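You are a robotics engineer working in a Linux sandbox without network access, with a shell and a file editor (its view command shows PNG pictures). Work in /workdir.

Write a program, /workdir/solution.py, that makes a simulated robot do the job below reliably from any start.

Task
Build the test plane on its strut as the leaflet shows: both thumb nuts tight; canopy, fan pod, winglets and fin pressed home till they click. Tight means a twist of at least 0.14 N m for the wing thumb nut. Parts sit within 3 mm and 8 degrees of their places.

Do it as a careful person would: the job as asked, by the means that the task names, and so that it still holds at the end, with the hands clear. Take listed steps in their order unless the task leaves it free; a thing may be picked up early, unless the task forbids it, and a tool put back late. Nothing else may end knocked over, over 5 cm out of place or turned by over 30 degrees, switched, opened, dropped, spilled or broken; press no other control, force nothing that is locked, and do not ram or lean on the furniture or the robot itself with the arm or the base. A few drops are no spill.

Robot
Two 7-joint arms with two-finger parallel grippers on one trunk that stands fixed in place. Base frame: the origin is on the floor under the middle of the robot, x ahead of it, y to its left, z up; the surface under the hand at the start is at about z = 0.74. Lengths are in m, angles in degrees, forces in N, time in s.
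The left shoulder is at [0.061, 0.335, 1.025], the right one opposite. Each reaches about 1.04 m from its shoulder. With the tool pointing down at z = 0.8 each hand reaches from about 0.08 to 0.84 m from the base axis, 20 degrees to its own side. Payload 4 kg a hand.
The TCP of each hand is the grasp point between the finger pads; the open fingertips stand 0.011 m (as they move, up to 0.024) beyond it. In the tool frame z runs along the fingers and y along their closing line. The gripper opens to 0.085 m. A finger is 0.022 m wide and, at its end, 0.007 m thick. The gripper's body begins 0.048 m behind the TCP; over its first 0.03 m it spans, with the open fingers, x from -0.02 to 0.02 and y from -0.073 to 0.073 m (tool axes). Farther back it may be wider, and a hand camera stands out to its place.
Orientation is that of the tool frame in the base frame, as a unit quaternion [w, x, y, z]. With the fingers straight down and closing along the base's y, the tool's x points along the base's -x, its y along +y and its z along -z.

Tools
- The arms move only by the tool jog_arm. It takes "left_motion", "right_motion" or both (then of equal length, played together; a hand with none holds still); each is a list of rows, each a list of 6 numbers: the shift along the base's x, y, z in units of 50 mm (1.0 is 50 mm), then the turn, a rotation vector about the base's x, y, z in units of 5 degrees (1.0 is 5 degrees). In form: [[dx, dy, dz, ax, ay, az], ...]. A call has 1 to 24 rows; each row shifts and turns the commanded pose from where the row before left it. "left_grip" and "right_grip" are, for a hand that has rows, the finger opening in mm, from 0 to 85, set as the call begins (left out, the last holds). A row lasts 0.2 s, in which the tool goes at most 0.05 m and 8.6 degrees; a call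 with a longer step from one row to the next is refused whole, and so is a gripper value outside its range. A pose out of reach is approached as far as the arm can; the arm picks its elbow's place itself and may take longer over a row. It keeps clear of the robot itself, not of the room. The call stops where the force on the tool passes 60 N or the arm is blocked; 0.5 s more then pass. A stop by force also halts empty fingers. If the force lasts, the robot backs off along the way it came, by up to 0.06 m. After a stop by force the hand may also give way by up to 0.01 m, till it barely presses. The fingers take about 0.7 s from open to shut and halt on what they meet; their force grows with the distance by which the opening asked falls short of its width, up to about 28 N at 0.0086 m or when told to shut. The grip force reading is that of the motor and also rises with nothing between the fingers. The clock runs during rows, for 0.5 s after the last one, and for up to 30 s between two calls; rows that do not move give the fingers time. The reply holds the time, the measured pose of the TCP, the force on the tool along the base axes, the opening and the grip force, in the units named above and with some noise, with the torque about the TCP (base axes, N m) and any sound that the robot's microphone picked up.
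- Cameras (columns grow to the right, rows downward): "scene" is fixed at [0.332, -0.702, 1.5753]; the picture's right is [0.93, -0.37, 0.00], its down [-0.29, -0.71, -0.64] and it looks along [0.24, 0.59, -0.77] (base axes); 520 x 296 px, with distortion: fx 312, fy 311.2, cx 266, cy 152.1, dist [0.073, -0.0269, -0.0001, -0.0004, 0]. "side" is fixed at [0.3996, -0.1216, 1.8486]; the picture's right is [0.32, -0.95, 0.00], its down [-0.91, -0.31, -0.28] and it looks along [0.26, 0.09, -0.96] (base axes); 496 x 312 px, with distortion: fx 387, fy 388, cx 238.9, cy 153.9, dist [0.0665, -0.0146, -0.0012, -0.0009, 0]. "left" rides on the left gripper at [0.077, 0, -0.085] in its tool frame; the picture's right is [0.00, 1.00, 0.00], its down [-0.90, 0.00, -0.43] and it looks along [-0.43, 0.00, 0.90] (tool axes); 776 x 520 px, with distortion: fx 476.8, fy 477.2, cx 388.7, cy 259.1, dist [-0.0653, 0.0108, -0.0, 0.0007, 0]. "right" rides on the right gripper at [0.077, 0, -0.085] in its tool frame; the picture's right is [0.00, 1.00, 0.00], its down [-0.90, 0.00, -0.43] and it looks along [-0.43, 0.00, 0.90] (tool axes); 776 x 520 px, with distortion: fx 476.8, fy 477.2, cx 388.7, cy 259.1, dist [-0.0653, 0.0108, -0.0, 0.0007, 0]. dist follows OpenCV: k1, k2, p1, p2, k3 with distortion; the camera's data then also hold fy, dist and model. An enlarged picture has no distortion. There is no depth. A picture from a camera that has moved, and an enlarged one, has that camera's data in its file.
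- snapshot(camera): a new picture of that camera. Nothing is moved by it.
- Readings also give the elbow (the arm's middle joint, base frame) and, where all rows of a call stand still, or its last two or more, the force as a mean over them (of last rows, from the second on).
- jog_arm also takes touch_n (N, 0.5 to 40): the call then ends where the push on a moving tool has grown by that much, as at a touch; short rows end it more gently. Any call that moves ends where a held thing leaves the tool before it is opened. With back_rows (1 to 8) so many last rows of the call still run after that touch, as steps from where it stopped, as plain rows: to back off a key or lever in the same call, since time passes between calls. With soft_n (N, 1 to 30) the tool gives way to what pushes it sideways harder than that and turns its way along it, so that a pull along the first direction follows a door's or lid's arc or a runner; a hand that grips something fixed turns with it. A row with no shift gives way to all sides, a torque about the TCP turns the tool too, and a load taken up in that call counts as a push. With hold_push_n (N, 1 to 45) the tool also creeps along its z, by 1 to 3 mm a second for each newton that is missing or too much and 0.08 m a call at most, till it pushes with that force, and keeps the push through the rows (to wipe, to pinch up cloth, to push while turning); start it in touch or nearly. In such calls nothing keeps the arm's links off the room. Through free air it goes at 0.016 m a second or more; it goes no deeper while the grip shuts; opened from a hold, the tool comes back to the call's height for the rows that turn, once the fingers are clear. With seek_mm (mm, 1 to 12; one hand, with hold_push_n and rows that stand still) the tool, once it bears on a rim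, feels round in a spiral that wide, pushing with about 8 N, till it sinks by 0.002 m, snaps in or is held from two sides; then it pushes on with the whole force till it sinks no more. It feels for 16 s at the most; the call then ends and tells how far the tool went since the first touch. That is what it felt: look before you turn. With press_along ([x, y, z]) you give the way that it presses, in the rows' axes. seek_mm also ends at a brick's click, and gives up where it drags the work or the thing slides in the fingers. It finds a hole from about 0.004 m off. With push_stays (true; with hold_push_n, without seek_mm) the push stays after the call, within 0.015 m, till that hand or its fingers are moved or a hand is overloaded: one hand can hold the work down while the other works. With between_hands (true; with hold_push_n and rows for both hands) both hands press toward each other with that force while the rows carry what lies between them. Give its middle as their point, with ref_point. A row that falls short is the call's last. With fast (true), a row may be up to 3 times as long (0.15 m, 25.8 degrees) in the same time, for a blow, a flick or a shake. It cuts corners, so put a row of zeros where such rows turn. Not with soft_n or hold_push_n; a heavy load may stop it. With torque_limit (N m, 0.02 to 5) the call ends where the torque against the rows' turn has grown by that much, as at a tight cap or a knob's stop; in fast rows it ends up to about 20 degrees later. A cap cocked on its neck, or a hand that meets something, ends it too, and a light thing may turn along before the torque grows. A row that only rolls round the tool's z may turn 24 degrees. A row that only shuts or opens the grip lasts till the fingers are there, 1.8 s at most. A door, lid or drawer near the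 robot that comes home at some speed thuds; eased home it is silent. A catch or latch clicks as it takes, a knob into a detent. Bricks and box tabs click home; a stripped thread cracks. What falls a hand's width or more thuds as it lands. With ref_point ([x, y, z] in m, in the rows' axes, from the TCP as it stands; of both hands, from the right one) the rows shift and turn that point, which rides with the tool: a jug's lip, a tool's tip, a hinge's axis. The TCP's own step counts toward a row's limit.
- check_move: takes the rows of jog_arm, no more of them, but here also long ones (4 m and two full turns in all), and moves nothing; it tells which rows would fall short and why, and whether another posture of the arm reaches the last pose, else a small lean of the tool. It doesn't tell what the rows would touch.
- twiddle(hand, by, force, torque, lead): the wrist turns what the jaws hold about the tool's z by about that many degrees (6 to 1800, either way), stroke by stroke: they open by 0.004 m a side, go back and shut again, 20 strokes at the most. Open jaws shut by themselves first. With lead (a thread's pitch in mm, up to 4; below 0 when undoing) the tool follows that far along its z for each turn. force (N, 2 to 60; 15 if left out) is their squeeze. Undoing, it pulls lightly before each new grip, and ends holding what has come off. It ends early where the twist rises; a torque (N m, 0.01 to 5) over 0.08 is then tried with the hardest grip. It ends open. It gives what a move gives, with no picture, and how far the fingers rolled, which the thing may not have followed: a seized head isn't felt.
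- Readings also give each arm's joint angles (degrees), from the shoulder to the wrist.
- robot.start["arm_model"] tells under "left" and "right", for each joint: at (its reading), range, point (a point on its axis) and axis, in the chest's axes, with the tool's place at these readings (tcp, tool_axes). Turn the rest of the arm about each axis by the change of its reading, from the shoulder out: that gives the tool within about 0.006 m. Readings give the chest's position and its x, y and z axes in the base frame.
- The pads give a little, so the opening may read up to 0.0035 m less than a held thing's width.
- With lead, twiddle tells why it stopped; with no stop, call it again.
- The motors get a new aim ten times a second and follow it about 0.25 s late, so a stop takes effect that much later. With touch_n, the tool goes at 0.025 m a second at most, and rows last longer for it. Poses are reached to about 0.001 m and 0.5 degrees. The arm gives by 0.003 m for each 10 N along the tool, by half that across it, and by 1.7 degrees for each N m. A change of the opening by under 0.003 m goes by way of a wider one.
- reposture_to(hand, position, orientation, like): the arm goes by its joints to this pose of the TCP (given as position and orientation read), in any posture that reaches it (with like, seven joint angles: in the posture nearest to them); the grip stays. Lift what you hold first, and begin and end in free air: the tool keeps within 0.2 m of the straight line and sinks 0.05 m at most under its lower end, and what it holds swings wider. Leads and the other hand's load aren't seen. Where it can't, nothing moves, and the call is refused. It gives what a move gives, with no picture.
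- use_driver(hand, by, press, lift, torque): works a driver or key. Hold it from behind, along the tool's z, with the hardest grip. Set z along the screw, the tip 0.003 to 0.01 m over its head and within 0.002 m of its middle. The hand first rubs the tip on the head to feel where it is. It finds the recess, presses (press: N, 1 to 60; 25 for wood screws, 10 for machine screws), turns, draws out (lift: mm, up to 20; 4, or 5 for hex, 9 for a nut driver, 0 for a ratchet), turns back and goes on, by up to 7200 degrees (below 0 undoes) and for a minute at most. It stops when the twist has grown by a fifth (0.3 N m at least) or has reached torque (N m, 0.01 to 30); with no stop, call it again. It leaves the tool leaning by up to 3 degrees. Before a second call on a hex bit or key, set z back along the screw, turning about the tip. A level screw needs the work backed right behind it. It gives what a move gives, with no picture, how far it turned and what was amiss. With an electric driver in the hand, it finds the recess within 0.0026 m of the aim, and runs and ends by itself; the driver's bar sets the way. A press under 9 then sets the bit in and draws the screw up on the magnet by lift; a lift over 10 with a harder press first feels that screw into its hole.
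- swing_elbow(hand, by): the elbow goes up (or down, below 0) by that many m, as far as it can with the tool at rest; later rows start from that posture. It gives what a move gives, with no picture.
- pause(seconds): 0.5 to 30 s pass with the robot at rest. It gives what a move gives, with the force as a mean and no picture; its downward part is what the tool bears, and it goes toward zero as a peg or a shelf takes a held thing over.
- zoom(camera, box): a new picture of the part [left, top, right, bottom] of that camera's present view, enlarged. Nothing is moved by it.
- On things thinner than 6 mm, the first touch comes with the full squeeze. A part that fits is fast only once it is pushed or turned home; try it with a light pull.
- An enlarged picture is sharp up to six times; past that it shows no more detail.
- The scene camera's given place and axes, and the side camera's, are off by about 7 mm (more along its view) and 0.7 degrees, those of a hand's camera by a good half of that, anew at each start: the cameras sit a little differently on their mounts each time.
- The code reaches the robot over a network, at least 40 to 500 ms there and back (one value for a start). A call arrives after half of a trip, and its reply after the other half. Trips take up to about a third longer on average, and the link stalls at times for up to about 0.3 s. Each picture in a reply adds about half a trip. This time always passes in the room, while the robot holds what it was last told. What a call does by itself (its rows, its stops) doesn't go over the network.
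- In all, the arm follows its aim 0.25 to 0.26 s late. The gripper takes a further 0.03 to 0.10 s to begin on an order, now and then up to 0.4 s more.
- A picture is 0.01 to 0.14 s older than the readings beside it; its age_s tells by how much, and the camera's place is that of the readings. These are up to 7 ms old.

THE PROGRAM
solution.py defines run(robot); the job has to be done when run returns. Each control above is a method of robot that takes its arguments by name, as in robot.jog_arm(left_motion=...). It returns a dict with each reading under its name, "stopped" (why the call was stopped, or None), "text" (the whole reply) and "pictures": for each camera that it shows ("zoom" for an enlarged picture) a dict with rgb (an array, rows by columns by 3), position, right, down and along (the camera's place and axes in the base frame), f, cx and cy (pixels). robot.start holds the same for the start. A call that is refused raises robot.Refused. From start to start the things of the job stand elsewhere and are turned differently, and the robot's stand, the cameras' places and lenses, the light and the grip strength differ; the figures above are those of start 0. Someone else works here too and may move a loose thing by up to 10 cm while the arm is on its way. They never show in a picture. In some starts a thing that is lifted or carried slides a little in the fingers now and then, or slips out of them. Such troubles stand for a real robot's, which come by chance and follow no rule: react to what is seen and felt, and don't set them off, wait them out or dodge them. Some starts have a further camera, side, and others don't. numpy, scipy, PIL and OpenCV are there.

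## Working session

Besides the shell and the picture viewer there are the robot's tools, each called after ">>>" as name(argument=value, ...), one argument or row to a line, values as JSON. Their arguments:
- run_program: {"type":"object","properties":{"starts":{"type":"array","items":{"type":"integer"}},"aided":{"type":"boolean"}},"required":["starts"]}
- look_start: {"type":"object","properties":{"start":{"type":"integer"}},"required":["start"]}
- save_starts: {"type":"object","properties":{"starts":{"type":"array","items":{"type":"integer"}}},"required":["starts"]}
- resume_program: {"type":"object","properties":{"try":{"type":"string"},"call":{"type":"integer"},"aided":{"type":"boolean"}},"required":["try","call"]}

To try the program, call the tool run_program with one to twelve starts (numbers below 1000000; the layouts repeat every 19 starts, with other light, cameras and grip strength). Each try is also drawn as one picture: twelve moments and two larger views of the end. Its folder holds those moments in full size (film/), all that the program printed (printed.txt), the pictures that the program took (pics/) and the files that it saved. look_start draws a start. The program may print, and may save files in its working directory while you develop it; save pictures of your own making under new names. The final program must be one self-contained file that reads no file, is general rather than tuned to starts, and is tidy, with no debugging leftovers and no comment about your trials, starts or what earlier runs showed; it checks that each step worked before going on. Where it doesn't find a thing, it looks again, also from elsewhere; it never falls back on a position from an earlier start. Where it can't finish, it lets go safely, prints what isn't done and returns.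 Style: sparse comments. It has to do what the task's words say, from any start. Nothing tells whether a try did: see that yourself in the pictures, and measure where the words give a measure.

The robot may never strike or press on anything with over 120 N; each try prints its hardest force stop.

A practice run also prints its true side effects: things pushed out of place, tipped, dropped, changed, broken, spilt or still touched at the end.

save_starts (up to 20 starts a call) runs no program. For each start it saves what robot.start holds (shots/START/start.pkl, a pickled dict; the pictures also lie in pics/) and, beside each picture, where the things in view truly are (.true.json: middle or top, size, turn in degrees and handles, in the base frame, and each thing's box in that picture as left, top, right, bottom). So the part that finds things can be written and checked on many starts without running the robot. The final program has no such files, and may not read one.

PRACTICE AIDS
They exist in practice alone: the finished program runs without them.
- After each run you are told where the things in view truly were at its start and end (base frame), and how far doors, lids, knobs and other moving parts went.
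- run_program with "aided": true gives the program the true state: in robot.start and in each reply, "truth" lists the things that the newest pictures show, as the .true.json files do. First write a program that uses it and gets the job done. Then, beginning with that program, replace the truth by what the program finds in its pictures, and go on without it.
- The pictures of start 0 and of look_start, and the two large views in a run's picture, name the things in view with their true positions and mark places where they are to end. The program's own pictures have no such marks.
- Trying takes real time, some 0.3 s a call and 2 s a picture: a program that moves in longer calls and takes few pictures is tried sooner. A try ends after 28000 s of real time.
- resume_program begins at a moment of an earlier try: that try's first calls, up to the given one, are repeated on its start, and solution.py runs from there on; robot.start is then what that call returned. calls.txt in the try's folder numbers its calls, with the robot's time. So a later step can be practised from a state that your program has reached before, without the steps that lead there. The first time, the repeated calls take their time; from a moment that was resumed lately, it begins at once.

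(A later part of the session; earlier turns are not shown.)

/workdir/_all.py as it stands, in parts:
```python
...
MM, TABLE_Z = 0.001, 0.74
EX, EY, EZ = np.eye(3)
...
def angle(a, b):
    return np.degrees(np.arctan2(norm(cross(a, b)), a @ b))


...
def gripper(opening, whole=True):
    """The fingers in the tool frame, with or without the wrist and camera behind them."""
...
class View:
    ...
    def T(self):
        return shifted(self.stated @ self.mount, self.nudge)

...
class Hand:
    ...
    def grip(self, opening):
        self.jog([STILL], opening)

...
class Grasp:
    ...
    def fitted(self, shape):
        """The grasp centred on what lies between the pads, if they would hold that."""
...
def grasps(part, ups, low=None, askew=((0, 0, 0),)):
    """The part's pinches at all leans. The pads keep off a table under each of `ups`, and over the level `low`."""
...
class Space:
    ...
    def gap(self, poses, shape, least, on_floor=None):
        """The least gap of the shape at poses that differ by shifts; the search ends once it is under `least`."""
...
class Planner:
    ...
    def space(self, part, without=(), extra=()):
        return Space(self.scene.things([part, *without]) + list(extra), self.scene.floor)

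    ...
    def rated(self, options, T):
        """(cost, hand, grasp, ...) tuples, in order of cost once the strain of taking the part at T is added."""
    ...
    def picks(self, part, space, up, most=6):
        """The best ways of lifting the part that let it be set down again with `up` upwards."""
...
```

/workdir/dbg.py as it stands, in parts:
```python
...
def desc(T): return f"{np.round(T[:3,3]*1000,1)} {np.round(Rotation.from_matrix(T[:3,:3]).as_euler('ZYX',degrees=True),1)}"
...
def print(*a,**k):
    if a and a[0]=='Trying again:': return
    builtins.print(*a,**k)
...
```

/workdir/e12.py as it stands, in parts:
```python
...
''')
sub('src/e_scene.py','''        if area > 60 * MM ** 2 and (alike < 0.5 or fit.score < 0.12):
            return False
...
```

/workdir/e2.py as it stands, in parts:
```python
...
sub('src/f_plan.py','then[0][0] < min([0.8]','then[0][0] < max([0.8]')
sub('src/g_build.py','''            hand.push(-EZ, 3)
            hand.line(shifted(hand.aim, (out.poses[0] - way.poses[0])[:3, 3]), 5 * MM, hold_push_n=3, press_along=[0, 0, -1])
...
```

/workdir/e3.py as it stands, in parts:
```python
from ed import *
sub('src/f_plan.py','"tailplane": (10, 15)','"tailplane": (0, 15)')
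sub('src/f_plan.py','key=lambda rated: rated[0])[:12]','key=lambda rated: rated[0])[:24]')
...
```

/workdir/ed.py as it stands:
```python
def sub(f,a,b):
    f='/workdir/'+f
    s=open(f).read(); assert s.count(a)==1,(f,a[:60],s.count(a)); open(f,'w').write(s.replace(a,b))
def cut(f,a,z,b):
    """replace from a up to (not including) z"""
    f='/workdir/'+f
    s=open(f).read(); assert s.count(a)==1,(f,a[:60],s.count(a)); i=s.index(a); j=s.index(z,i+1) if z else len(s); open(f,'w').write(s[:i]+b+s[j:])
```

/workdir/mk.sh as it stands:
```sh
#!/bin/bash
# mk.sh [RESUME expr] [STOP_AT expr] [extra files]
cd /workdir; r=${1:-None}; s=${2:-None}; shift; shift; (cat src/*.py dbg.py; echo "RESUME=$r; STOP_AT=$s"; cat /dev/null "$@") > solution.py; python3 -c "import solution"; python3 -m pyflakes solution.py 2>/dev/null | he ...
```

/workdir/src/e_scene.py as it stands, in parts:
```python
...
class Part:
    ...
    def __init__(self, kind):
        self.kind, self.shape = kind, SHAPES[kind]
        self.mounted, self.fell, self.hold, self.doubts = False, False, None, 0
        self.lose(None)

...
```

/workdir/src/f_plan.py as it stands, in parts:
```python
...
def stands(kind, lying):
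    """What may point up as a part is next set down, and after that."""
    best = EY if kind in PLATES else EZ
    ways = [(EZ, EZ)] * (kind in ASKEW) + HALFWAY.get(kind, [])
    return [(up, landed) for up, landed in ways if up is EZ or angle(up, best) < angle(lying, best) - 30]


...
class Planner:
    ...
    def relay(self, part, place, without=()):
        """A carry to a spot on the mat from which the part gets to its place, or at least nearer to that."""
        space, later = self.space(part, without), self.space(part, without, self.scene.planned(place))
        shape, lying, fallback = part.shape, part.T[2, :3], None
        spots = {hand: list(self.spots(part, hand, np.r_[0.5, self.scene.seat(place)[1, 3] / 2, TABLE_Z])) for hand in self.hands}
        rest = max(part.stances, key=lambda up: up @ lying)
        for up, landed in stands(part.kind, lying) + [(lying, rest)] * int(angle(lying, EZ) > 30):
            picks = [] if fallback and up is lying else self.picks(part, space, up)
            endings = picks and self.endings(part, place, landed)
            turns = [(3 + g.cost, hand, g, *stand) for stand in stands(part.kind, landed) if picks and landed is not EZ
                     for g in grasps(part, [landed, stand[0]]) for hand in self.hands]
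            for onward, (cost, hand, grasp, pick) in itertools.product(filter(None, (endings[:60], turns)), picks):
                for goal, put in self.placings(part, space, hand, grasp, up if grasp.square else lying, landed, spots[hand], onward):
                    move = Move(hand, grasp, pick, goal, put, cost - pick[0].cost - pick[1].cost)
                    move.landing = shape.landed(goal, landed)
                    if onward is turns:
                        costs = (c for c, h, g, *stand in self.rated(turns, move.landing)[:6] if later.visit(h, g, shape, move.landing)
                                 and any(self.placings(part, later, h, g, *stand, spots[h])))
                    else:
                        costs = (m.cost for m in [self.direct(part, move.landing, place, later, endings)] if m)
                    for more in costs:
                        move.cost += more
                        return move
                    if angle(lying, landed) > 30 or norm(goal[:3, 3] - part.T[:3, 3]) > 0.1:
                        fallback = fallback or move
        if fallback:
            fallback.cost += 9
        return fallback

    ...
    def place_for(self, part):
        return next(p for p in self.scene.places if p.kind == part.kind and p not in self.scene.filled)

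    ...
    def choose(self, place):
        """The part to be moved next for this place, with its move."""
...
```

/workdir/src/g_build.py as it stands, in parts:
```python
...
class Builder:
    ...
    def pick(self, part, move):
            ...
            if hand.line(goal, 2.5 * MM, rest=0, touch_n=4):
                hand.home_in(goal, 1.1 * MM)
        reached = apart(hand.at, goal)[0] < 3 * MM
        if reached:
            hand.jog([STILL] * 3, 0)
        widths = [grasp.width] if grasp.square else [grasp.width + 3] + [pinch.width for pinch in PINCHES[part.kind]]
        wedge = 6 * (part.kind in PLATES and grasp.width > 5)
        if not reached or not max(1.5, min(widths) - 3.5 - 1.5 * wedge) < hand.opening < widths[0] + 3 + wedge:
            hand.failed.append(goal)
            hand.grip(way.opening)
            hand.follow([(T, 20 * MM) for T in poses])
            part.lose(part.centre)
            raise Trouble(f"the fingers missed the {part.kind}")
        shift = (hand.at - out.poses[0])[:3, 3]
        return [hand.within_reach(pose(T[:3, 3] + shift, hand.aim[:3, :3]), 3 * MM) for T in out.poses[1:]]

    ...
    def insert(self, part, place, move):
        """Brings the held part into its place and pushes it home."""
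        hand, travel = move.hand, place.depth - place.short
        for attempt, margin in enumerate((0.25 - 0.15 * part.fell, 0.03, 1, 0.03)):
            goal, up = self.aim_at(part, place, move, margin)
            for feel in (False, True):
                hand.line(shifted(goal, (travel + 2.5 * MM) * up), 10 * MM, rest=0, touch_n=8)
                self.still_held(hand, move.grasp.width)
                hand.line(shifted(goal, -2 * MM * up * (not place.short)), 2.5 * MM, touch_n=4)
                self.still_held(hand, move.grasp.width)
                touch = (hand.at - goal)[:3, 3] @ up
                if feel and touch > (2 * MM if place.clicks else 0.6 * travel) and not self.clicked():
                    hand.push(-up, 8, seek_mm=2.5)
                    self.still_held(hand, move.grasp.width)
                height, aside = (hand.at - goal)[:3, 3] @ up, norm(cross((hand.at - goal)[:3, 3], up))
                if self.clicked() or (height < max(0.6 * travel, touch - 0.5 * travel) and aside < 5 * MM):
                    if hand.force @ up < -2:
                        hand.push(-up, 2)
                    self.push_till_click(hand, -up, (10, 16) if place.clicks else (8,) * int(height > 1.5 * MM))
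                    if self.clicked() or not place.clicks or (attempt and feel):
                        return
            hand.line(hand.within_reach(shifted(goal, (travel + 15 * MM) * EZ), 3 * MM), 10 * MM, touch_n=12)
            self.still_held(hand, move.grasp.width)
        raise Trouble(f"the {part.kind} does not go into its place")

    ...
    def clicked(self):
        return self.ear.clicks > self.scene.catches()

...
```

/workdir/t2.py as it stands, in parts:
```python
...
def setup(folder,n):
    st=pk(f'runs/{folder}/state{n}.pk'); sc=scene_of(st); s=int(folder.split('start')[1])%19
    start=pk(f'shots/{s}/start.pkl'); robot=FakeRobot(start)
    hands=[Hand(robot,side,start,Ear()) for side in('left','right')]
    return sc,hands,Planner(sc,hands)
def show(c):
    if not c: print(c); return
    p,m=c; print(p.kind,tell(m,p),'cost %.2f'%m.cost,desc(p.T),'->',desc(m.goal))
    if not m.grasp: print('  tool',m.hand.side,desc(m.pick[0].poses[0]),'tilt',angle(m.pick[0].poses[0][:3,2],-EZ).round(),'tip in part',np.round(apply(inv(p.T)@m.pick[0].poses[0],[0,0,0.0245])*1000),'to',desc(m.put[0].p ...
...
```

```bash
cd /workdir; cp -r src old/src_041; cat > e1.py <<'EOF'
from ed import *
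sub('src/g_build.py','''                if feel and touch > (2 * MM if place.clicks else 0.6 * travel) and not self.clicked():''',
'''                if feel and touch > (2 * MM if place.clicks else 0.3 * travel) and not self.clicked():''')
sub('src/g_build.py','''                    if self.clicked() or not place.clicks or (attempt and feel):
                        return''','''                    sunk = feel or (hand.at - goal)[:3, 3] @ up < 0.3 * travel
                    if self.clicked() or (attempt and feel if place.clicks else sunk):
                        return''')
sub('src/g_build.py','''            hand.failed.append(goal)
            hand.grip(way.opening)''','''            hand.failed.append(goal)
            part.missed = not part.missed
            hand.grip(way.opening)''')
sub('src/g_build.py','''        shift = (hand.at - out.poses[0])[:3, 3]
        return [hand''','''        part.missed, shift = False, (hand.at - out.poses[0])[:3, 3]
        return [hand''')
sub('src/e_scene.py','''        self.mounted, self.fell, self.hold, self.doubts = False, False, None, 0
''','''        self.mounted = self.fell = self.missed = False
        self.hold, self.doubts = None, 0
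''')
sub('src/f_plan.py','''        rest = max(part.stances, key=lambda up: up @ lying)
        for up, landed in stands(part.kind, lying) + [(lying, rest)] * int(angle(lying, EZ) > 30):
''','''        ways = stands(part.kind, lying)
        if angle(lying, EZ) > 30:
            # Shifting the part as it lies is the last resort, but comes first where turning it over is a risk.
            risky = part.missed != (part.T[2, 3] > TABLE_Z + 0.07)
            ways.insert(0 if risky else len(ways), (lying, max(part.stances, key=lambda up: up @ lying)))
        for up, landed in ways:
''')
EOF
python3 e1.py; cat t2.py; cat > t7.py <<'EOF'
from t2 import *
F='041_start85'
sc,hands,pl=setup(F,291)
d=pk(f'runs/{F}/'+[f for f in sorted(os.listdir('runs/'+F)) if f.startswith('ident')][0])
p=sc.parts[d['index']]; p.T=d['T']; print(p.kind,desc(p.T))
for m in (False,True):
    p.missed=m
    show(pl.choose(pl.place_for(p)))
EOF
./mk.sh; python3 t7.py
```

```text
from sim_plan import *
def setup(folder,n):
    st=pk(f'runs/{folder}/state{n}.pk'); sc=scene_of(st); s=int(folder.split('start')[1])%19
    start=pk(f'shots/{s}/start.pkl'); robot=FakeRobot(start)
    hands=[Hand(robot,side,start,Ear()) for side in('left','right')]
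    return sc,hands,Planner(sc,hands)
def show(c):
    if not c: print(c); return
    p,m=c; print(p.kind,tell(m,p),'cost %.2f'%m.cost,desc(p.T),'->',desc(m.goal))
    if not m.grasp: print('  tool',m.hand.side,desc(m.pick[0].poses[0]),'tilt',angle(m.pick[0].poses[0][:3,2],-EZ).round(),'tip in part',np.round(apply(inv(p.T)@m.pick[0].poses[0],[0,0,0.0245])*1000),'to',desc(m.put[0].poses[0]))
if __name__=='__main__':
    sc,hands,pl=setup('038_start80',373)
    wing=sc.parts[0]; place=sc.places[7]; print(wing.mounted, wing.T is not None and desc(wing.T))
    wing.mounted=False; sc.filled.pop(place,None); wing.T=pose([0.45,0.3,0.74]); t=time.time(); show(pl.choose(place)); print(time.time()-t)
    sc,hands,pl=setup('038_start80',547); t=time.time(); pod=[p for p in sc.parts if p.kind=='fan pod'][0]; pod.T=pk('runs/038_start80/ident547.pk')['T']; show(pl.choose(sc.places[12])); print(time.time()-t)
    for folder in ('038_start78','037_start65'):
        L=open(f'runs/{folder}/log.txt').read().split('\n'); i=[k for k,l in enumerate(L) if l.startswith('== MOVE tailplane')][0]
        n=[l for l in L[:i] if l.startswith('-- state')][-1].split()[-1]; print(L[i])
        sc,hands,pl=setup(folder,n); tp=sc.parts[1]
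        tp.T=[f for f in pk(f'runs/{folder}/fits.pk') if f[1]=='tailplane' and f[4]=='either_end'][0][3]
        t=time.time(); show(pl.choose(sc.places[6])); print(time.time()-t)
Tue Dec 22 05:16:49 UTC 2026
thumb nut [690.59 135.7  839.17] ypr [ 89.28 -13.92 180.  ]
thumb nut r>relay w20 44/60 c3.6 cost 3.59 [690.59 135.7  839.17] ypr [ 89.28 -13.92 180.  ] -> [400.   134.2  749.85] ypr [90. 90.  0.]
thumb nut r>relay w20 44/60 c3.6 cost 3.59 [690.59 135.7  839.17] ypr [ 89.28 -13.92 180.  ] -> [400.   134.2  749.85] ypr [90. 90.  0.]/workdir/t7.py:8: UserWarning: Gimbal lock detected. Setting third angle to zero since it is not possible to uniquely determine all angles.
  show(pl.choose(pl.place_for(p)))
```

```bash
cd /workdir; cat >> t7.py <<'EOF'
sp=pl.space(p); lying=p.T[2,:3]
for pick in pl.picks(p,sp,lying): print(pick[0],pick[1].side,desc(p.T@pick[2].T),pick[2].square)
gs=grasps(p,[lying]); print(len(gs))
n=0
for c,h,g in pl.rated([(g.cost+angle(g.T[:3,2],-lying)/100,h,g) for g in gs for h in hands],p.T)[:30]:
    T=p.T@g.T; f=g.fitted(p.shape)
    print(round(c,2),h.side,desc(T),bool(f),round(sp.gap([T],gripper(20),-1,-1)*1000,1),round(sp.gap([T],gripper(28),-1,-1)*1000,1))
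EOF
python3 t7.py 2>&1 | cut -c1-200; grep -n "solution\|src" sim_plan.py dev.py | head
```

```text
/workdir/t7.py:8: UserWarning: Gimbal lock detected. Setting third angle to zero since it is not possible to uniquely determine all angles.
  show(pl.choose(pl.place_for(p)))
thumb nut [690.59 135.7  839.17] ypr [ 89.28 -13.92 180.  ]
thumb nut r>relay w20 44/60 c3.6 cost 3.59 [690.59 135.7  839.17] ypr [ 89.28 -13.92 180.  ] -> [400.   134.2  749.85] ypr [90. 90.  0.]
thumb nut r>relay w20 44/60 c3.6 cost 3.59 [690.59 135.7  839.17] ypr [ 89.28 -13.92 180.  ] -> [400.   134.2  749.85] ypr [90. 90.  0.]
0.40065848412355953 left [688.07 133.32 854.89] ypr [ -31.03    2.02 -167.97] True
0.4180290148714221 left [688.16 134.4  854.55] ypr [ -45.73    4.87 -170.17] True
0.45466263610872387 left [686.89 134.01 854.98] ypr [ -32.07   -2.87 -167.96] True
0.5433004528173724 left [688.75 135.36 853.86] ypr [ -60.59    7.06 -173.04] True
0.5433004528173777 left [688.75 135.36 853.86] ypr [119.41  -7.06 173.04] True
0.5592527042807556 left [687.29 135.45 854.06] ypr [-4.658e+01 -6.000e-02 -1.702e+02] True
535
0.03 left [690.63 138.88 850.99] ypr [ -90.72   -1.08 -180.  ] True -1.0 -2.0
0.03 left [690.63 138.88 850.99] ypr [ 89.28   1.08 180.  ] True -1.0 -2.0
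0.12 left [692.23 138.58 852.29] ypr [-105.2    -1.53  176.43] True -0.1 -0.3
0.12 left [692.23 138.58 852.29] ypr [  74.8     1.53 -176.43] True -0.1 -0.3
0.12 left [689.03 138.62 852.29] ypr [ -76.23   -1.53 -176.43] True -1.1 -2.6
0.12 left [689.03 138.62 852.29] ypr [103.77   1.53 176.43] True -1.1 -2.6
0.12 left [690.62 137.52 851.28] ypr [ -90.72    3.92 -180.  ] True -0.2 -2.0
0.12 left [690.62 137.52 851.28] ypr [  89.28   -3.92 -180.  ] True -0.2 -2.0
0.15 left [691.88 137.26 852.49] ypr [-105.51    3.46  176.42] True 0.6 -0.2
0.15 left [691.88 137.26 852.49] ypr [  74.49   -3.46 -176.42] True 0.6 -0.2
0.15 left [689.34 137.3  852.49] ypr [ -75.92    3.46 -176.42] True -0.8 -2.3
0.15 left [689.34 137.3  852.49] ypr [104.08  -3.46 176.42] True -0.8 -2.3
0.18 left [690.65 140.24 851.46] ypr [ -90.72   -6.08 -180.  ] True -0.9 -2.0
0.18 left [690.65 140.24 851.46] ypr [  89.28    6.08 -180.  ] True -0.9 -2.0
0.22 left [688.15 136.58 853.43] ypr [ -61.2     2.1  -173.09] True 1.3 1.5
0.22 left [688.15 136.58 853.43] ypr [118.8   -2.1  173.09] True 1.3 1.5
0.22 left [693.06 136.52 853.43] ypr [-120.24    2.1   173.09] True 1.3 -0.2
0.22 left [693.06 136.52 853.43] ypr [  59.76   -2.1  -173.09] True 1.3 -0.2
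0.22 left [688.67 139.93 852.75] ypr [ -76.55   -6.52 -176.41] True -1.1 -2.9
0.22 left [688.67 139.93 852.75] ypr [103.45   6.52 176.41] True -1.1 -2.9
0.22 left [692.62 139.88 852.75] ypr [-104.89   -6.52  176.41] True 0.1 -0.1
0.22 left [692.62 139.88 852.75] ypr [  75.11    6.52 -176.41] True 0.1 -0.1
0.22 left [687.49 137.77 853.51] ypr [ -61.8    -2.86 -173.08] True 1.1 1.2
0.22 left [687.49 137.77 853.51] ypr [118.2    2.86 173.08] True 1.1 1.2
0.27 left [690.6  136.16 851.65] ypr [ -90.72    8.92 -180.  ] True 0.7 -1.9
0.27 left [690.6  136.16 851.65] ypr [ 89.28  -8.92 180.  ] True 0.7 -1.9
0.28 left [689.64 135.97 852.87] ypr [ -75.61    8.45 -176.39] True -0.5 -2.0
0.28 left [689.64 135.97 852.87] ypr [104.39  -8.45 176.39] True -0.5 -2.0
0.28 left [691.55 135.95 852.87] ypr [-105.83    8.45  176.39] True 1.7 -0.1
0.28 left [691.55 135.95 852.87] ypr [  74.17   -8.45 -176.39] True 1.7 -0.1
dev.py:6:    src=''.join(open(f).read() for f in sorted(glob.glob('/workdir/src/*.py')) if f.split('/')[-1][0]<=upto)
dev.py:7:    (not os.path.exists('/workdir/_all.py') or open('/workdir/_all.py').read()!=src) and open('/workdir/_all.py','w').write(src)
```

```bash
cd /workdir; cat > t7.py <<'EOF'
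from t2 import *
import warnings; warnings.simplefilter('ignore')
F='041_start85'
sc,hands,pl=setup(F,291)
d=pk(f'runs/{F}/'+[f for f in sorted(os.listdir('runs/'+F)) if f.startswith('ident')][0])
p=sc.parts[d['index']]; p.T=d['T']; print(p.kind,desc(p.T)); p.missed=False
op=pl.placings
def placings(part,space,hand,grasp,carried,landed,spots,onward=()):
    r=list(op(part,space,hand,grasp,carried,landed,spots,onward)); print('placings',hand.side,np.round(carried,2),np.round(landed,2),len(onward),len(r)); return iter(r)
pl.placings=placings
show(pl.choose(pl.place_for(p)))
EOF
python3 t7.py | head -30; grep -n "def resting" -A22 src/a_geometry.py
```

```text
thumb nut [690.59 135.7  839.17] ypr [ 89.28 -13.92 180.  ]
placings left [ 0.24  0.   -0.97] [ 0.  0. -1.] 288 6
placings left [0.5  0.87 0.  ] [0.5  0.87 0.  ] 0 0
placings left [-0.87  0.5   0.  ] [-0.87  0.5   0.  ] 0 0
placings left [ 0.5  -0.87  0.  ] [ 0.5  -0.87  0.  ] 0 0
placings left [0.87 0.5  0.  ] [0.87 0.5  0.  ] 0 0
placings left [-0.5   0.87  0.  ] [-0.5   0.87  0.  ] 0 0
placings left [-0.87  0.5   0.  ] [-0.87  0.5   0.  ] 0 0
placings left [-0.5  -0.87  0.  ] [-0.5  -0.87  0.  ] 0 0
placings right [-0. -1.  0.] [-0. -1.  0.] 0 0
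placings left [-0.87  0.5   0.  ] [-0.87  0.5   0.  ] 0 0
placings left [-1.  0.  0.] [-1.  0.  0.] 0 0
placings left [-0. -1.  0.] [-0. -1.  0.] 0 0
placings right [ 0.5  -0.87  0.  ] [ 0.5  -0.87  0.  ] 0 0
placings left [ 0.24  0.   -0.97] [ 0.  0. -1.] 288 6
placings left [0.5  0.87 0.  ] [0.5  0.87 0.  ] 0 0
placings left [0. 1. 0.] [0. 1. 0.] 0 0
placings left [0.87 0.5  0.  ] [0.87 0.5  0.  ] 0 0
placings left [ 0.5  -0.87  0.  ] [ 0.5  -0.87  0.  ] 0 0
placings left [1. 0. 0.] [1. 0. 0.] 0 0
placings left [ 0.87 -0.5   0.  ] [ 0.87 -0.5   0.  ] 0 0
placings left [ 0.24  0.   -0.97] [ 0.  0. -1.] 288 6
placings left [0. 1. 0.] [0. 1. 0.] 0 0
placings left [0.5  0.87 0.  ] [0.5  0.87 0.  ] 0 0
placings left [ 0.87 -0.5   0.  ] [ 0.87 -0.5   0.  ] 0 0
placings left [-0.5   0.87  0.  ] [-0.5   0.87  0.  ] 0 0
placings left [-0.87  0.5   0.  ] [-0.87  0.5   0.  ] 0 0
placings left [-0.5  -0.87  0.  ] [-0.5  -0.87  0.  ] 0 0
placings right [-0. -1.  0.] [-0. -1.  0.] 0 0
placings left [0.87 0.5  0.  ] [0.87 0.5  0.  ] 0 0
205:    def resting(self, up, yaw, point):
206-        """The pose in which it lies on the table with its middle over the point."""
207-        R = turn(EZ, yaw) @ swing(up, EZ)
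208-        return pose(np.r_[(point - R @ self.middle)[:2], TABLE_Z - (self.corners @ up).min()], R)
209-
210-    def landed(self, T, up):
211-        """The pose after it has settled on the table from T, with `up` upwards."""
212-        T = turned(T, swing(T[:3, :3] @ up, EZ), apply(T, self.middle))
213-        return shifted(T, EZ * (TABLE_Z - apply(T, self.corners)[:, 2].min()))
214-
215-    def hides(self, points, eye, grow=-0.3 * MM):
216-        """Which of the points are hidden from the eye (all in the shape's own frame)."""
217-        hidden = np.zeros(len(points), bool)
218-        way = eye - points
219-        to = self.centres[:, None] - points
220-        nearest = np.clip((to * way).sum(2) / (way ** 2).sum(1), 0, 1)
221-        passing = norm(nearest[..., None] * way - to) < self.radii[:, None] + abs(grow)
222-        for i in np.flatnonzero(passing.any(1)):
223-            solid, near = self.solids[i], np.flatnonzero(passing[i] & ~hidden)
224-            height = points[near] @ solid.planes[:, :3].T + solid.planes[:, 3] - grow
225-            rate = way[near] @ solid.planes[:, :3].T
226-            t = -height / np.where(np.abs(rate) < 1e-12, 1e-12, rate)
227-            enter = np.where(rate < 0, t, 0).max(1)
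```

```bash
cd /workdir; cat > e1.py <<'EOF'
from ed import *
sub('src/f_plan.py','''        ways = stands(part.kind, lying)
        if angle(lying, EZ) > 30:
            # Shifting the part as it lies is the last resort, but comes first where turning it over is a risk.
            risky = part.missed != (part.T[2, 3] > TABLE_Z + 0.07)
            ways.insert(0 if risky else len(ways), (lying, max(part.stances, key=lambda up: up @ lying)))
        for up, landed in ways:
            picks = [] if fallback and up is lying else self.picks(part, space, up)
''','''        # Shifting a fallen part as it lies is the last resort, but comes first off the plane or after a miss.
        ways, plain_first = stands(part.kind, lying), part.missed != (part.T[2, 3] > TABLE_Z + 0.07)
        if angle(lying, EZ) > 30:
            ways.insert(0 if plain_first else len(ways), (lying, max(part.stances, key=lambda up: up @ lying)))
        for up, landed in ways:
            picks = [] if fallback and (plain_first or up is lying) else self.picks(part, space, up)
''')
EOF
python3 e1.py; cat > t7.py <<'EOF'
from t2 import *
import warnings; warnings.simplefilter('ignore')
F='041_start85'
sc,hands,pl=setup(F,291)
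d=pk(f'runs/{F}/'+[f for f in sorted(os.listdir('runs/'+F)) if f.startswith('ident')][0])
p=sc.parts[d['index']]; p.T=d['T']; print(p.kind,desc(p.T)); p.missed=False
for i in range(4):
    c=pl.choose(pl.place_for(p)); show(c)
    if c[1].offset is not None: break
    p.T=c[1].landing
EOF
python3 t7.py
```

```text
thumb nut [690.59 135.7  839.17] ypr [ 89.28 -13.92 180.  ]
thumb nut l>relay w20 12/12 c9.4 cost 9.40 [690.59 135.7  839.17] ypr [ 89.28 -13.92 180.  ] -> [401.21 139.3  753.63] ypr [150.   -13.92 180.  ]
thumb nut l>relay w20 30/60 c3.2 cost 3.17 [400.  140.  751.6] ypr [150.  -0. 180.] -> [400.   145.8  749.85] ypr [  0. -30.  90.]
thumb nut r w20 45/45 c2.0 cost 1.97 [400.   145.8  749.85] ypr [  0. -30.  90.] -> [662.67 144.47 833.92] ypr [120.   0.   0.]
```

```bash
cd /workdir; ./mk.sh None None
```

```text
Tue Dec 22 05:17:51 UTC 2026
```

>>> run_program(
  starts=[90,91,92,93,94,95,96,97],
  aided=true,
)

```text
start 90: the program ran to its end; ended at 919 s after 434 calls; force stops 0; side effects: none; picture: runs/042_start90/film.png
truly, at the start (base frame, m): nose weight middle [0.394, -0.085, 0.751], turned 179.0 degrees; flight battery middle [0.655, -0.162, 0.755], turned -84.0 degrees; receiver middle [0.558, -0.177, 0.755], turned 93.0 degrees; tail servo middle [0.763, -0.244, 0.755], turned -36.0 degrees; tail servo middle [0.43, -0.482, 0.755], turned -143.0 degrees; main wing middle [0.563, 0.273, 0.765], turned 81.0 degrees; tailplane middle [0.608, 0.409, 0.742], turned -67.0 degrees; aerial middle [0.715, -0.285, 0.776], turned -90.0 degrees; canopy middle [0.478, -0.015, 0.752], turned 171.0 degrees; fan pod middle [0.774, -0.32, 0.763], turned 33.0 degrees; tail fin middle [0.585, -0.287, 0.779], turned -90.0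 degrees; wing thumb nut middle [0.762, -0.12, 0.746], turned -95.0 degrees; wing thumb nut middle [0.526, -0.096, 0.746], turned 71.0 degrees; winglet middle [0.63, -0.289, 0.77], turned -90.0 degrees; winglet middle [0.673, -0.289, 0.77], turned -90.0 degrees
truly, at the end (base frame, m): nose weight middle [0.625, 0.117, 0.824], turned -90.0 degrees; flight battery middle [0.625, 0.082, 0.821], turned -90.0 degrees; receiver middle [0.625, 0.049, 0.821], turned 90.0 degrees; tail servo middle [0.625, -0.102, 0.82], turned -90.0 degrees; tail servo middle [0.625, -0.066, 0.82], turned -90.0 degrees; main wing middle [0.626, -0.01, 0.831], turned -90.0 degrees; tailplane middle [0.625, -0.19, 0.822], turned -90.0 degrees; aerial middle [0.625, -0.127, 0.838], turned -90.0 degrees; canopy middle [0.625, 0.083, 0.832], turned -90.0 degrees; fan pod middle [0.626, -0.008, 0.857], turned -90.0 degrees; tail fin middle [0.625, -0.192, 0.847], turned -90.0 degrees; wing thumb nut middle [0.663, -0.006, 0.835], turned -127.0 degrees; wing thumb nut middle [0.587, -0.006, 0.835], turned 141.0 degrees; winglet middle [0.485, -0.013, 0.843], turned -90.0 degrees; winglet middle [0.767, -0.013, 0.843], turned -90.0 degrees; leaflet middle [0.911, -0.01, 0.873], turned -91.0 degrees
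The test plane is built.
sim time 919.0 calls 434 pictures 69 cpu 54

start 91: the program ran to its end; ended at 1260 s after 520 calls; force stops 0; side effects: none; picture: runs/042_start91/film.png
truly, at the start (base frame, m): nose weight middle [0.403, -0.192, 0.751], turned 30.0 degrees; flight battery middle [0.51, -0.335, 0.755], turned 130.0 degrees; receiver middle [0.758, -0.185, 0.755], turned -28.0 degrees; tail servo middle [0.845, -0.356, 0.755], turned 91.0 degrees; tail servo middle [0.505, -0.427, 0.755], turned -2.0 degrees; main wing middle [0.675, 0.255, 0.766], turned -90.0 degrees; tailplane middle [0.757, 0.344, 0.751], turned -110.0 degrees; aerial middle [0.765, -0.285, 0.776], turned -90.0 degrees; canopy middle [0.522, -0.157, 0.752], turned 116.0 degrees; fan pod middle [0.833, -0.435, 0.763], turned 73.0 degrees; tail fin middle [0.635, -0.287, 0.779], turned -90.0 degrees; wing thumb nut middle [0.899, -0.269, 0.746], turned 164.0 degrees; wing thumb nut middle [0.721, -0.136, 0.746], turned 117.0 degrees; winglet middle [0.68, -0.289, 0.77], turned -90.0 degrees; winglet middle [0.723, -0.289, 0.77], turned -90.0 degrees
truly, at the end (base frame, m): nose weight middle [0.675, 0.116, 0.824], turned 90.0 degrees; flight battery middle [0.675, 0.083, 0.821], turned -90.0 degrees; receiver middle [0.675, 0.048, 0.821], turned 90.0 degrees; tail servo middle [0.675, -0.102, 0.82], turned -90.0 degrees; tail servo middle [0.675, -0.066, 0.82], turned -90.0 degrees; main wing middle [0.675, -0.01, 0.831], turned -90.0 degrees; tailplane middle [0.675, -0.19, 0.822], turned -90.0 degrees; aerial middle [0.675, -0.127, 0.838], turned -89.0 degrees; canopy middle [0.675, 0.083, 0.832], turned -90.0 degrees; fan pod middle [0.675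, -0.008, 0.857], turned -90.0 degrees; tail fin middle [0.675, -0.192, 0.847], turned -90.0 degrees; wing thumb nut middle [0.713, -0.006, 0.835], turned 150.0 degrees; wing thumb nut middle [0.637, -0.006, 0.835], turned -176.0 degrees; winglet middle [0.816, -0.013, 0.843], turned -90.0 degrees; winglet middle [0.534, -0.013, 0.843], turned -90.0 degrees; leaflet middle [0.96, 0.016, 0.873], turned -92.0 degrees
The test plane is built.
sim time 1258.9 calls 520 pictures 86 cpu 72

start 92: the program ran to its end; ended at 1080 s after 499 calls; force stops 0; side effects: none; picture: runs/042_start92/film.png
truly, at the start (base frame, m): nose weight middle [0.611, -0.345, 0.751], turned 109.0 degrees; flight battery middle [0.673, -0.382, 0.755], turned -29.0 degrees; receiver middle [0.428, -0.286, 0.755], turned 159.0 degrees; tail servo middle [0.604, -0.454, 0.755], turned 58.0 degrees; tail servo middle [0.708, -0.133, 0.755], turned 145.0 degrees; main wing middle [0.675, 0.255, 0.766], turned -90.0 degrees; tailplane middle [0.576, 0.375, 0.742], turned -61.0 degrees; aerial middle [0.765, -0.285, 0.776], turned -90.0 degrees; canopy middle [0.552, 0.151, 0.752], turned -135.0 degrees; fan pod middle [0.767, -0.02, 0.763], turned 30.0 degrees; tail fin middle [0.635, -0.287, 0.779], turned -90.0 degrees; wing thumb nut middle [0.513, 0.024, 0.746], turned 171.0 degrees; wing thumb nut middle [0.52, -0.173, 0.746], turned 0.0 degrees; winglet middle [0.68, -0.288, 0.77], turned -90.0 degrees; winglet middle [0.723, -0.288, 0.77], turned -90.0 degrees
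truly, at the end (base frame, m): nose weight middle [0.675, 0.117, 0.824], turned 90.0 degrees; flight battery middle [0.675, 0.083, 0.821], turned 90.0 degrees; receiver middle [0.675, 0.049, 0.821], turned -90.0 degrees; tail servo middle [0.675, -0.065, 0.82], turned -90.0 degrees; tail servo middle [0.675, -0.101, 0.82], turned -90.0 degrees; main wing middle [0.676, -0.009, 0.831], turned -90.0 degrees; tailplane middle [0.675, -0.19, 0.822], turned -90.0 degrees; aerial middle [0.675, -0.126, 0.838], turned -89.0 degrees; canopy middle [0.675, 0.083, 0.832], turned -90.0 degrees; fan pod middle [0.676, -0.007, 0.857], turned -90.0 degrees; tail fin middle [0.675, -0.192, 0.847], turned -89.0 degrees; wing thumb nut middle [0.713, -0.006, 0.835], turned -161.0 degrees; wing thumb nut middle [0.637, -0.006, 0.835], turned 73.0 degrees; winglet middle [0.817, -0.012, 0.843], turned -90.0 degrees; winglet middle [0.535, -0.013, 0.843], turned -90.0 degrees; leaflet middle [0.946, 0.03, 0.873], turned -91.0 degrees
The test plane is built.
sim time 1079.8 calls 499 pictures 77 cpu 67

start 93: the program ran to its end; ended at 960 s after 437 calls; force stops 0; side effects: none; picture: runs/042_start93/film.png
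truly, at the start (base frame, m): nose weight middle [0.694, -0.37, 0.751], turned -149.0 degrees; flight battery middle [0.528, -0.073, 0.755], turned 49.0 degrees; receiver middle [0.528, -0.141, 0.755], turned 14.0 degrees; tail servo middle [0.567, -0.381, 0.755], turned -66.0 degrees; tail servo middle [0.827, -0.335, 0.755], turned 112.0 degrees; main wing middle [0.731, 0.142, 0.752], turned 6.0 degrees; tailplane middle [0.809, 0.34, 0.742], turned -103.0 degrees; aerial middle [0.765, -0.285, 0.776], turned -90.0 degrees; canopy middle [0.576, 0.099, 0.752], turned 96.0 degrees; fan pod middle [0.757, -0.447, 0.763], turned -8.0 degrees; tail fin middle [0.635, -0.287, 0.779], turned -90.0 degrees; wing thumb nut middle [0.58, -0.164, 0.746], turned -17.0 degrees; wing thumb nut middle [0.434, -0.402, 0.746], turned 23.0 degrees; winglet middle [0.68, -0.289, 0.77], turned -90.0 degrees; winglet middle [0.723, -0.289, 0.77], turned -90.0 degrees; sensor board middle [0.6, -0.715, 0.761], turned -90.0 degrees
truly, at the end (base frame, m): nose weight middle [0.675, 0.117, 0.824], turned 90.0 degrees; flight battery middle [0.675, 0.083, 0.821], turned 90.0 degrees; receiver middle [0.675, 0.048, 0.821], turned 90.0 degrees; tail servo middle [0.675, -0.066, 0.82], turned -90.0 degrees; tail servo middle [0.675, -0.102, 0.82], turned -90.0 degrees; main wing middle [0.676, -0.009, 0.831], turned -90.0 degrees; tailplane middle [0.675, -0.19, 0.822], turned -90.0 degrees; aerial middle [0.675, -0.127, 0.838], turned -90.0 degrees; canopy middle [0.675, 0.083, 0.832], turned -90.0 degrees; fan pod middle [0.676, -0.007, 0.857], turned -90.0 degrees; tail fin middle [0.675, -0.192, 0.847], turned -90.0 degrees; wing thumb nut middle [0.637, -0.006, 0.835], turned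 50.0 degrees; wing thumb nut middle [0.713, -0.006, 0.835], turned 18.0 degrees; winglet middle [0.817, -0.013, 0.843], turned -89.0 degrees; winglet middle [0.535, -0.013, 0.843], turned -90.0 degrees; leaflet middle [0.953, 0.063, 0.873], turned -95.0 degrees
The test plane is built.
sim time 959.7 calls 437 pictures 70 cpu 55

start 94: the program ran to its end; ended at 889 s after 428 calls; force stops 0; side effects: none; picture: runs/042_start94/film.png
truly, at the start (base frame, m): nose weight middle [0.754, -0.451, 0.751], turned 10.0 degrees; flight battery middle [0.717, -0.118, 0.755], turned 86.0 degrees; receiver middle [0.549, -0.014, 0.755], turned -127.0 degrees; tail servo middle [0.551, -0.325, 0.755], turned -54.0 degrees; tail servo middle [0.395, -0.128, 0.755], turned 149.0 degrees; main wing middle [0.625, 0.305, 0.766], turned -90.0 degrees; tailplane middle [0.621, 0.403, 0.756], turned -85.0 degrees; aerial middle [0.715, -0.235, 0.776], turned -90.0 degrees; canopy middle [0.529, -0.113, 0.752], turned 2.0 degrees; fan pod middle [0.711, -0.189, 0.763], turned -77.0 degrees; tail fin middle [0.585, -0.237, 0.779], turned -90.0 degrees; wing thumb nut middle [0.696, 0.078, 0.746], turned 134.0 degrees; wing thumb nut middle [0.734, -0.362, 0.746], turned 33.0 degrees; winglet middle [0.63, -0.238, 0.77], turned -90.0 degrees; winglet middle [0.673, -0.238, 0.77], turned -90.0 degrees
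truly, at the end (base frame, m): nose weight middle [0.625, 0.167, 0.824], turned 91.0 degrees; flight battery middle [0.625, 0.133, 0.821], turned 90.0 degrees; receiver middle [0.625, 0.099, 0.821], turned -90.0 degrees; tail servo middle [0.625, -0.051, 0.82], turned -90.0 degrees; tail servo middle [0.625, -0.015, 0.82], turned -90.0 degrees; main wing middle [0.625, 0.041, 0.831], turned -90.0 degrees; tailplane middle [0.625, -0.14, 0.822], turned -90.0 degrees; aerial middle [0.625, -0.077, 0.838], turned -90.0 degrees; canopy middle [0.625, 0.133, 0.832], turned -90.0 degrees; fan pod middle [0.625, 0.043, 0.857], turned -90.0 degrees; tail fin middle [0.625, -0.142, 0.847], turned -89.0 degrees; wing thumb nut middle [0.663, 0.044, 0.835], turned -180.0 degrees; wing thumb nut middle [0.587, 0.044, 0.835], turned 95.0 degrees; winglet middle [0.484, 0.037, 0.843], turned -90.0 degrees; winglet middle [0.766, 0.038, 0.843], turned -89.0 degrees; leaflet middle [0.89, -0.01, 0.873], turned -83.0 degrees
The test plane is built.
sim time 888.9 calls 428 pictures 66 cpu 46

start 95: the program ran to its end; ended at 1092 s after 479 calls; force stops 0; side effects: none; picture: runs/042_start95/film.png
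truly, at the start (base frame, m): nose weight middle [0.581, -0.482, 0.751], turned 27.0 degrees; flight battery middle [0.765, -0.431, 0.755], turned -153.0 degrees; receiver middle [0.858, -0.317, 0.755], turned -164.0 degrees; tail servo middle [0.728, -0.216, 0.755], turned 81.0 degrees; tail servo middle [0.529, -0.204, 0.755], turned -107.0 degrees; main wing middle [0.518, 0.138, 0.752], turned -100.0 degrees; tailplane middle [0.559, 0.302, 0.742], turned -66.0 degrees; aerial middle [0.765, -0.285, 0.776], turned -90.0 degrees; canopy middle [0.795, 0.069, 0.752], turned -122.0 degrees; fan pod middle [0.726, -0.134, 0.763], turned 46.0 degrees; tail fin middle [0.635, -0.287, 0.779], turned -90.0 degrees; wing thumb nut middle [0.589, 0.039, 0.746], turned 69.0 degrees; wing thumb nut middle [0.566, -0.365, 0.746], turned -115.0 degrees; winglet middle [0.68, -0.288, 0.77], turned -90.0 degrees; winglet middle [0.723, -0.288, 0.77], turned -90.0 degrees
truly, at the end (base frame, m): nose weight middle [0.675, 0.117, 0.824], turned -90.0 degrees; flight battery middle [0.675, 0.083, 0.821], turned -90.0 degrees; receiver middle [0.675, 0.048, 0.821], turned -90.0 degrees; tail servo middle [0.675, -0.102, 0.82], turned -90.0 degrees; tail servo middle [0.675, -0.065, 0.82], turned -90.0 degrees; main wing middle [0.675, -0.01, 0.831], turned -90.0 degrees; tailplane middle [0.675, -0.189, 0.822], turned -90.0 degrees; aerial middle [0.675, -0.126, 0.838], turned -89.0 degrees; canopy middle [0.675, 0.083, 0.832], turned -90.0 degrees; fan pod middle [0.675, -0.008, 0.857], turned -90.0 degrees; tail fin middle [0.675, -0.192, 0.847], turned -89.0 degrees; wing thumb nut middle [0.713, -0.006, 0.835], turned 115.0 degrees; wing thumb nut middle [0.637, -0.006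, 0.835], turned -40.0 degrees; winglet middle [0.816, -0.013, 0.843], turned -90.0 degrees; winglet middle [0.534, -0.013, 0.843], turned -90.0 degrees; leaflet middle [0.963, -0.044, 0.873], turned -89.0 degrees
The test plane is built.
sim time 1091.4 calls 479 pictures 71 cpu 49

start 96: the program ran to its end; ended at 1111 s after 510 calls; force stops 0; side effects: none; picture: runs/042_start96/film.png
truly, at the start (base frame, m): nose weight middle [0.53, -0.336, 0.751], turned 60.0 degrees; flight battery middle [0.462, -0.227, 0.755], turned -44.0 degrees; receiver middle [0.716, -0.1, 0.755], turned -128.0 degrees; tail servo middle [0.602, -0.431, 0.755], turned -155.0 degrees; tail servo middle [0.554, -0.138, 0.755], turned -46.0 degrees; main wing middle [0.719, 0.249, 0.766], turned -84.0 degrees; tailplane middle [0.67, 0.387, 0.742], turned -82.0 degrees; aerial middle [0.765, -0.285, 0.776], turned -90.0 degrees; canopy middle [0.543, 0.079, 0.752], turned 126.0 degrees; fan pod middle [0.586, -0.056, 0.763], turned 32.0 degrees; tail fin middle [0.635, -0.287, 0.779], turned -90.0 degrees; wing thumb nut middle [0.76, -0.164, 0.746], turned 28.0 degrees; wing thumb nut middle [0.778, -0.031, 0.746], turned 43.0 degrees; winglet middle [0.68, -0.289, 0.77], turned -90.0 degrees; winglet middle [0.723, -0.289, 0.77], turned -90.0 degrees
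truly, at the end (base frame, m): nose weight middle [0.675, 0.116, 0.824], turned 90.0 degrees; flight battery middle [0.675, 0.083, 0.821], turned -90.0 degrees; receiver middle [0.675, 0.048, 0.821], turned 90.0 degrees; tail servo middle [0.675, -0.066, 0.82], turned -90.0 degrees; tail servo middle [0.675, -0.102, 0.82], turned -90.0 degrees; main wing middle [0.674, -0.01, 0.831], turned -90.0 degrees; tailplane middle [0.675, -0.19, 0.822], turned -90.0 degrees; aerial middle [0.675, -0.127, 0.838], turned -90.0 degrees; canopy middle [0.675, 0.083, 0.832], turned -90.0 degrees; fan pod middle [0.674, -0.008, 0.857], turned -90.0 degrees; tail fin middle [0.675, -0.192, 0.847], turned -90.0 degrees; wing thumb nut middle [0.637, -0.006, 0.835], turned 120.0 degrees; wing thumb nut middle [0.713, -0.006, 0.835], turned -26.0 degrees; winglet middle [0.815, -0.013, 0.843], turned -90.0 degrees; winglet middle [0.533, -0.014, 0.843], turned -90.0 degrees; leaflet middle [0.953, -0.057, 0.873], turned -95.0 degrees
The test plane is built.
sim time 1110.7 calls 510 pictures 83 cpu 63

start 97: the program ran to its end; ended at 1177 s after 543 calls; force stops 0; side effects: none; picture: runs/042_start97/film.png
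truly, at the start (base frame, m): nose weight middle [0.757, 0.115, 0.751], turned -5.0 degrees; flight battery middle [0.601, 0.069, 0.755], turned -9.0 degrees; receiver middle [0.727, 0.057, 0.755], turned 129.0 degrees; tail servo middle [0.356, 0.083, 0.755], turned -99.0 degrees; tail servo middle [0.498, 0.296, 0.755], turned -128.0 degrees; main wing middle [0.471, 0.498, 0.752], turned 127.0 degrees; tailplane middle [0.667, 0.772, 0.753], turned -64.0 degrees; aerial middle [0.715, 0.165, 0.776], turned -90.0 degrees; canopy middle [0.7, 0.556, 0.752], turned -87.0 degrees; fan pod middle [0.512, -0.006, 0.763], turned -36.0 degrees; tail fin middle [0.585, 0.163, 0.779], turned -90.0 degrees; wing thumb nut middle [0.727, 0.275, 0.746], turned 143.0 degrees; wing thumb nut middle [0.662, 0.314, 0.746], turned 157.0 degrees; winglet middle [0.63, 0.162, 0.77], turned -90.0 degrees; winglet middle [0.673, 0.162, 0.77], turned -90.0 degrees; scanner base middle [0.6, -0.48, 0.767], turned -90.0 degrees
truly, at the end (base frame, m): nose weight middle [0.625, 0.567, 0.824], turned 90.0 degrees; flight battery middle [0.624, 0.533, 0.821], turned -90.0 degrees; receiver middle [0.625, 0.499, 0.821], turned 89.0 degrees; tail servo middle [0.625, 0.349, 0.82], turned -90.0 degrees; tail servo middle [0.625, 0.384, 0.82], turned -90.0 degrees; main wing middle [0.625, 0.44, 0.831], turned -90.0 degrees; tailplane middle [0.625, 0.261, 0.822], turned -90.0 degrees; aerial middle [0.625, 0.324, 0.838], turned -90.0 degrees; canopy middle [0.625, 0.533, 0.832], turned -90.0 degrees; fan pod middle [0.625, 0.442, 0.857], turned -90.0 degrees; tail fin middle [0.625, 0.258, 0.847], turned -90.0 degrees; wing thumb nut middle [0.663, 0.444, 0.835], turned -133.0 degrees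; wing thumb nut middle [0.587, 0.444, 0.835], turned -162.0 degrees; winglet middle [0.484, 0.436, 0.843], turned -90.0 degrees; winglet middle [0.766, 0.437, 0.843], turned -90.0 degrees; leaflet middle [0.904, 0.43, 0.873], turned -90.0 degrees
The test plane is built.
sim time 1177.2 calls 543 pictures 95 cpu 90
```

```bash
cd /workdir; for d in runs/042_*; do echo $d; grep -n '!!\|PRESS\|FOUND\|DRAG\|TOP\|SITS tailplane' $d/log.txt | cut -c1-170; done; ls runs/042_start90 | grep -v '^v[0-9]\|state'
```

```text
runs/042_start90
335:== SITS tailplane [ 0.  -0.3  0.7] [ 0.   0.2 -0. ] ([0.625, -0.19, 0.822], -90.0, 0)
runs/042_start91
74:!! TROUBLE a part slipped out of the fingers
75:!! step a part slipped out of the fingers
99:== FOUND nose weight [ 402.4 -190.8  751.1] up [ 0. -0.  1.] tilt 0 score 0.87 alike 0.77 5.8s true ([0.402, -0.191, 0.751], 30.0, 0)
111:!! TROUBLE a part slipped out of the fingers
112:!! step a part slipped out of the fingers
131:== FOUND nose weight [536.9 -40.3 751.1] up [0. 0. 1.] tilt 0 score 0.72 alike 0.75 5.3s true ([0.537, -0.04, 0.751], -32.0, 0)
145:   hold nose weight !! SLID [-0.1 -0.1  3.2] [-0.  -0.9  0. ] true ([1.1, -0.4, 1.5], 0, 0)
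176:!! TROUBLE a part slipped out of the fingers
177:!! step a part slipped out of the fingers
196:== FOUND battery [ 488.1 -297.3  754.9] up [0. 0. 1.] tilt 0 score 0.84 alike 0.97 5.3s true ([0.488, -0.297, 0.755], 146.0, 0)
201:== TOP True [0. 0. 1.] ([0.488, -0.297, 0.755], 146.0, 0)
442:== SITS tailplane [-0.2  0.2  0.7] [-0.2  0.  -0.4] ([0.675, -0.19, 0.822], -90.0, 0)
runs/042_start92
109:!! TROUBLE the fingers missed the battery
110:!! step the fingers missed the battery
131:== FOUND battery [ 621.7 -345.9  755. ] up [0. 0. 1.] tilt 0 score 0.71 alike 0.97 5.7s true ([0.622, -0.346, 0.755], -28.0, 0)
204:   hold receiver !! SLID [-0.1  0.1  1.5] [ 0.  -1.5  0. ] true ([-0.2, -0.5, 2.8], 0, 0)
374:== SITS tailplane [-0.2  0.3  0.7] [ 0.3  0.  -0.2] ([0.675, -0.19, 0.822], -90.0, 0)
427:   hold wing !! SLID [-1.4 -0.9  3.3] [ 0.1 -2.3 -0. ] true ([-0.3, -0.2, 3.2], 2, 0)
654:!! TROUBLE a part slipped out of the fingers
655:!! step a part slipped out of the fingers
runs/042_start93
163:!! TROUBLE the servo has moved
164:!! step the servo has moved
196:== FOUND servo [ 566.4 -380.5  754.9] up [-0. -0.  1.] tilt 0 score 0.80 alike 0.77 5.4s true ([0.567, -0.381, 0.755], -66.0, 0)
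325:== SITS tailplane [-0.8 -0.6  0.6] [ 0.1 -0.  -0.1] ([0.675, -0.19, 0.822], -90.0, 0)
355:   hold wing !! SLID [ 0.3  0.8 -0.1] [ 0.1 -3.5 -0.1] true ([1.2, 0.3, -0.3], 0, 0)
runs/042_start94
299:== SITS tailplane [-0.1  0.2  1.3] [-0.1  0.1 -0.2] ([0.625, -0.14, 0.822], -90.0, 0)
551:   hold winglet !! SLID [ 0.5 -1.  -0.7] [-0.4  0.5 -0.1] true ([0.8, 0.0, -0.6], 0, 0)
runs/042_start95
354:== SITS tailplane [-1.   0.3  1.1] [ 0.5  0.1 -0. ] ([0.675, -0.19, 0.822], -89.0, 0)
427:   hold thumb nut !! SLID [-0.1  0.3 -2.3] [ 0.  -2.1  0. ] true ([0.3, 0.1, -0.4], 2, 0)
614:   hold winglet !! SLID [ 0.1  0.6 -1.2] [0.9 0.7 0.3] true ([0.2, -0.1, 0.2], 1, 0)
runs/042_start96
343:== SITS tailplane [ 0.1 -0.1  0.5] [0.  0.2 0.1] ([0.675, -0.19, 0.822], -90.0, 0)
387:!! TROUBLE a part slipped out of the fingers
388:!! step a part slipped out of the fingers
422:== FOUND thumb nut [ 586.8 -242.2  745.9] up [ 0. -0. -1.] tilt 180 score 0.85 alike 0.92 3.9s true ([0.587, -0.242, 0.746], -100.0, 180)
681:!! TROUBLE a part slipped out of the fingers
682:!! step a part slipped out of the fingers
runs/042_start97
275:== DRAG tailplane left [666.3 772.6 751.3] [116.3 -33.4   0. ] to [612.7 727.6 751.3] [116.3 -33.4   0. ] tool [726.9 818.5 767.1] [ -43.4  -14.5 -153.4]
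296:== FOUND tailplane [665.3 754.9 742.6] up [-0.  0.  1.] tilt 0 score 0.92 alike 0.95 5.4s true ([0.666, 0.755, 0.742], -79.0, 0)
388:== SITS tailplane [0.3 0.4 0.2] [-0.1  0.2  0.1] ([0.625, 0.261, 0.822], -90.0, 0)
416:!! TROUBLE a part slipped out of the fingers
417:!! step a part slipped out of the fingers
453:!! NOT IDENTIFIED wing [486.5 460.3 748. ] up [0. 0. 1.] tilt 0 score 0.05 alike 0.48 9.2s true ([0.496, 0.505, 0.752], 167.0, 0)
475:== FOUND wing [495.2 505.  751.2] up [ 0. -0.  1.] tilt 0 score 0.72 alike 0.95 9.6s true ([0.496, 0.505, 0.752], 167.0, 0)
530:!! TROUBLE a part slipped out of the fingers
531:!! step a part slipped out of the fingers
550:== FOUND thumb nut [516.6 285.7 745.8] up [0. 0. 1.] tilt 0 score 0.74 alike 0.91 3.8s true ([0.516, 0.286, 0.746], -117.0, 0)
calls.txt
film
film.png
fits.pk
log.txt
pics
printed.txt
solution.py
```

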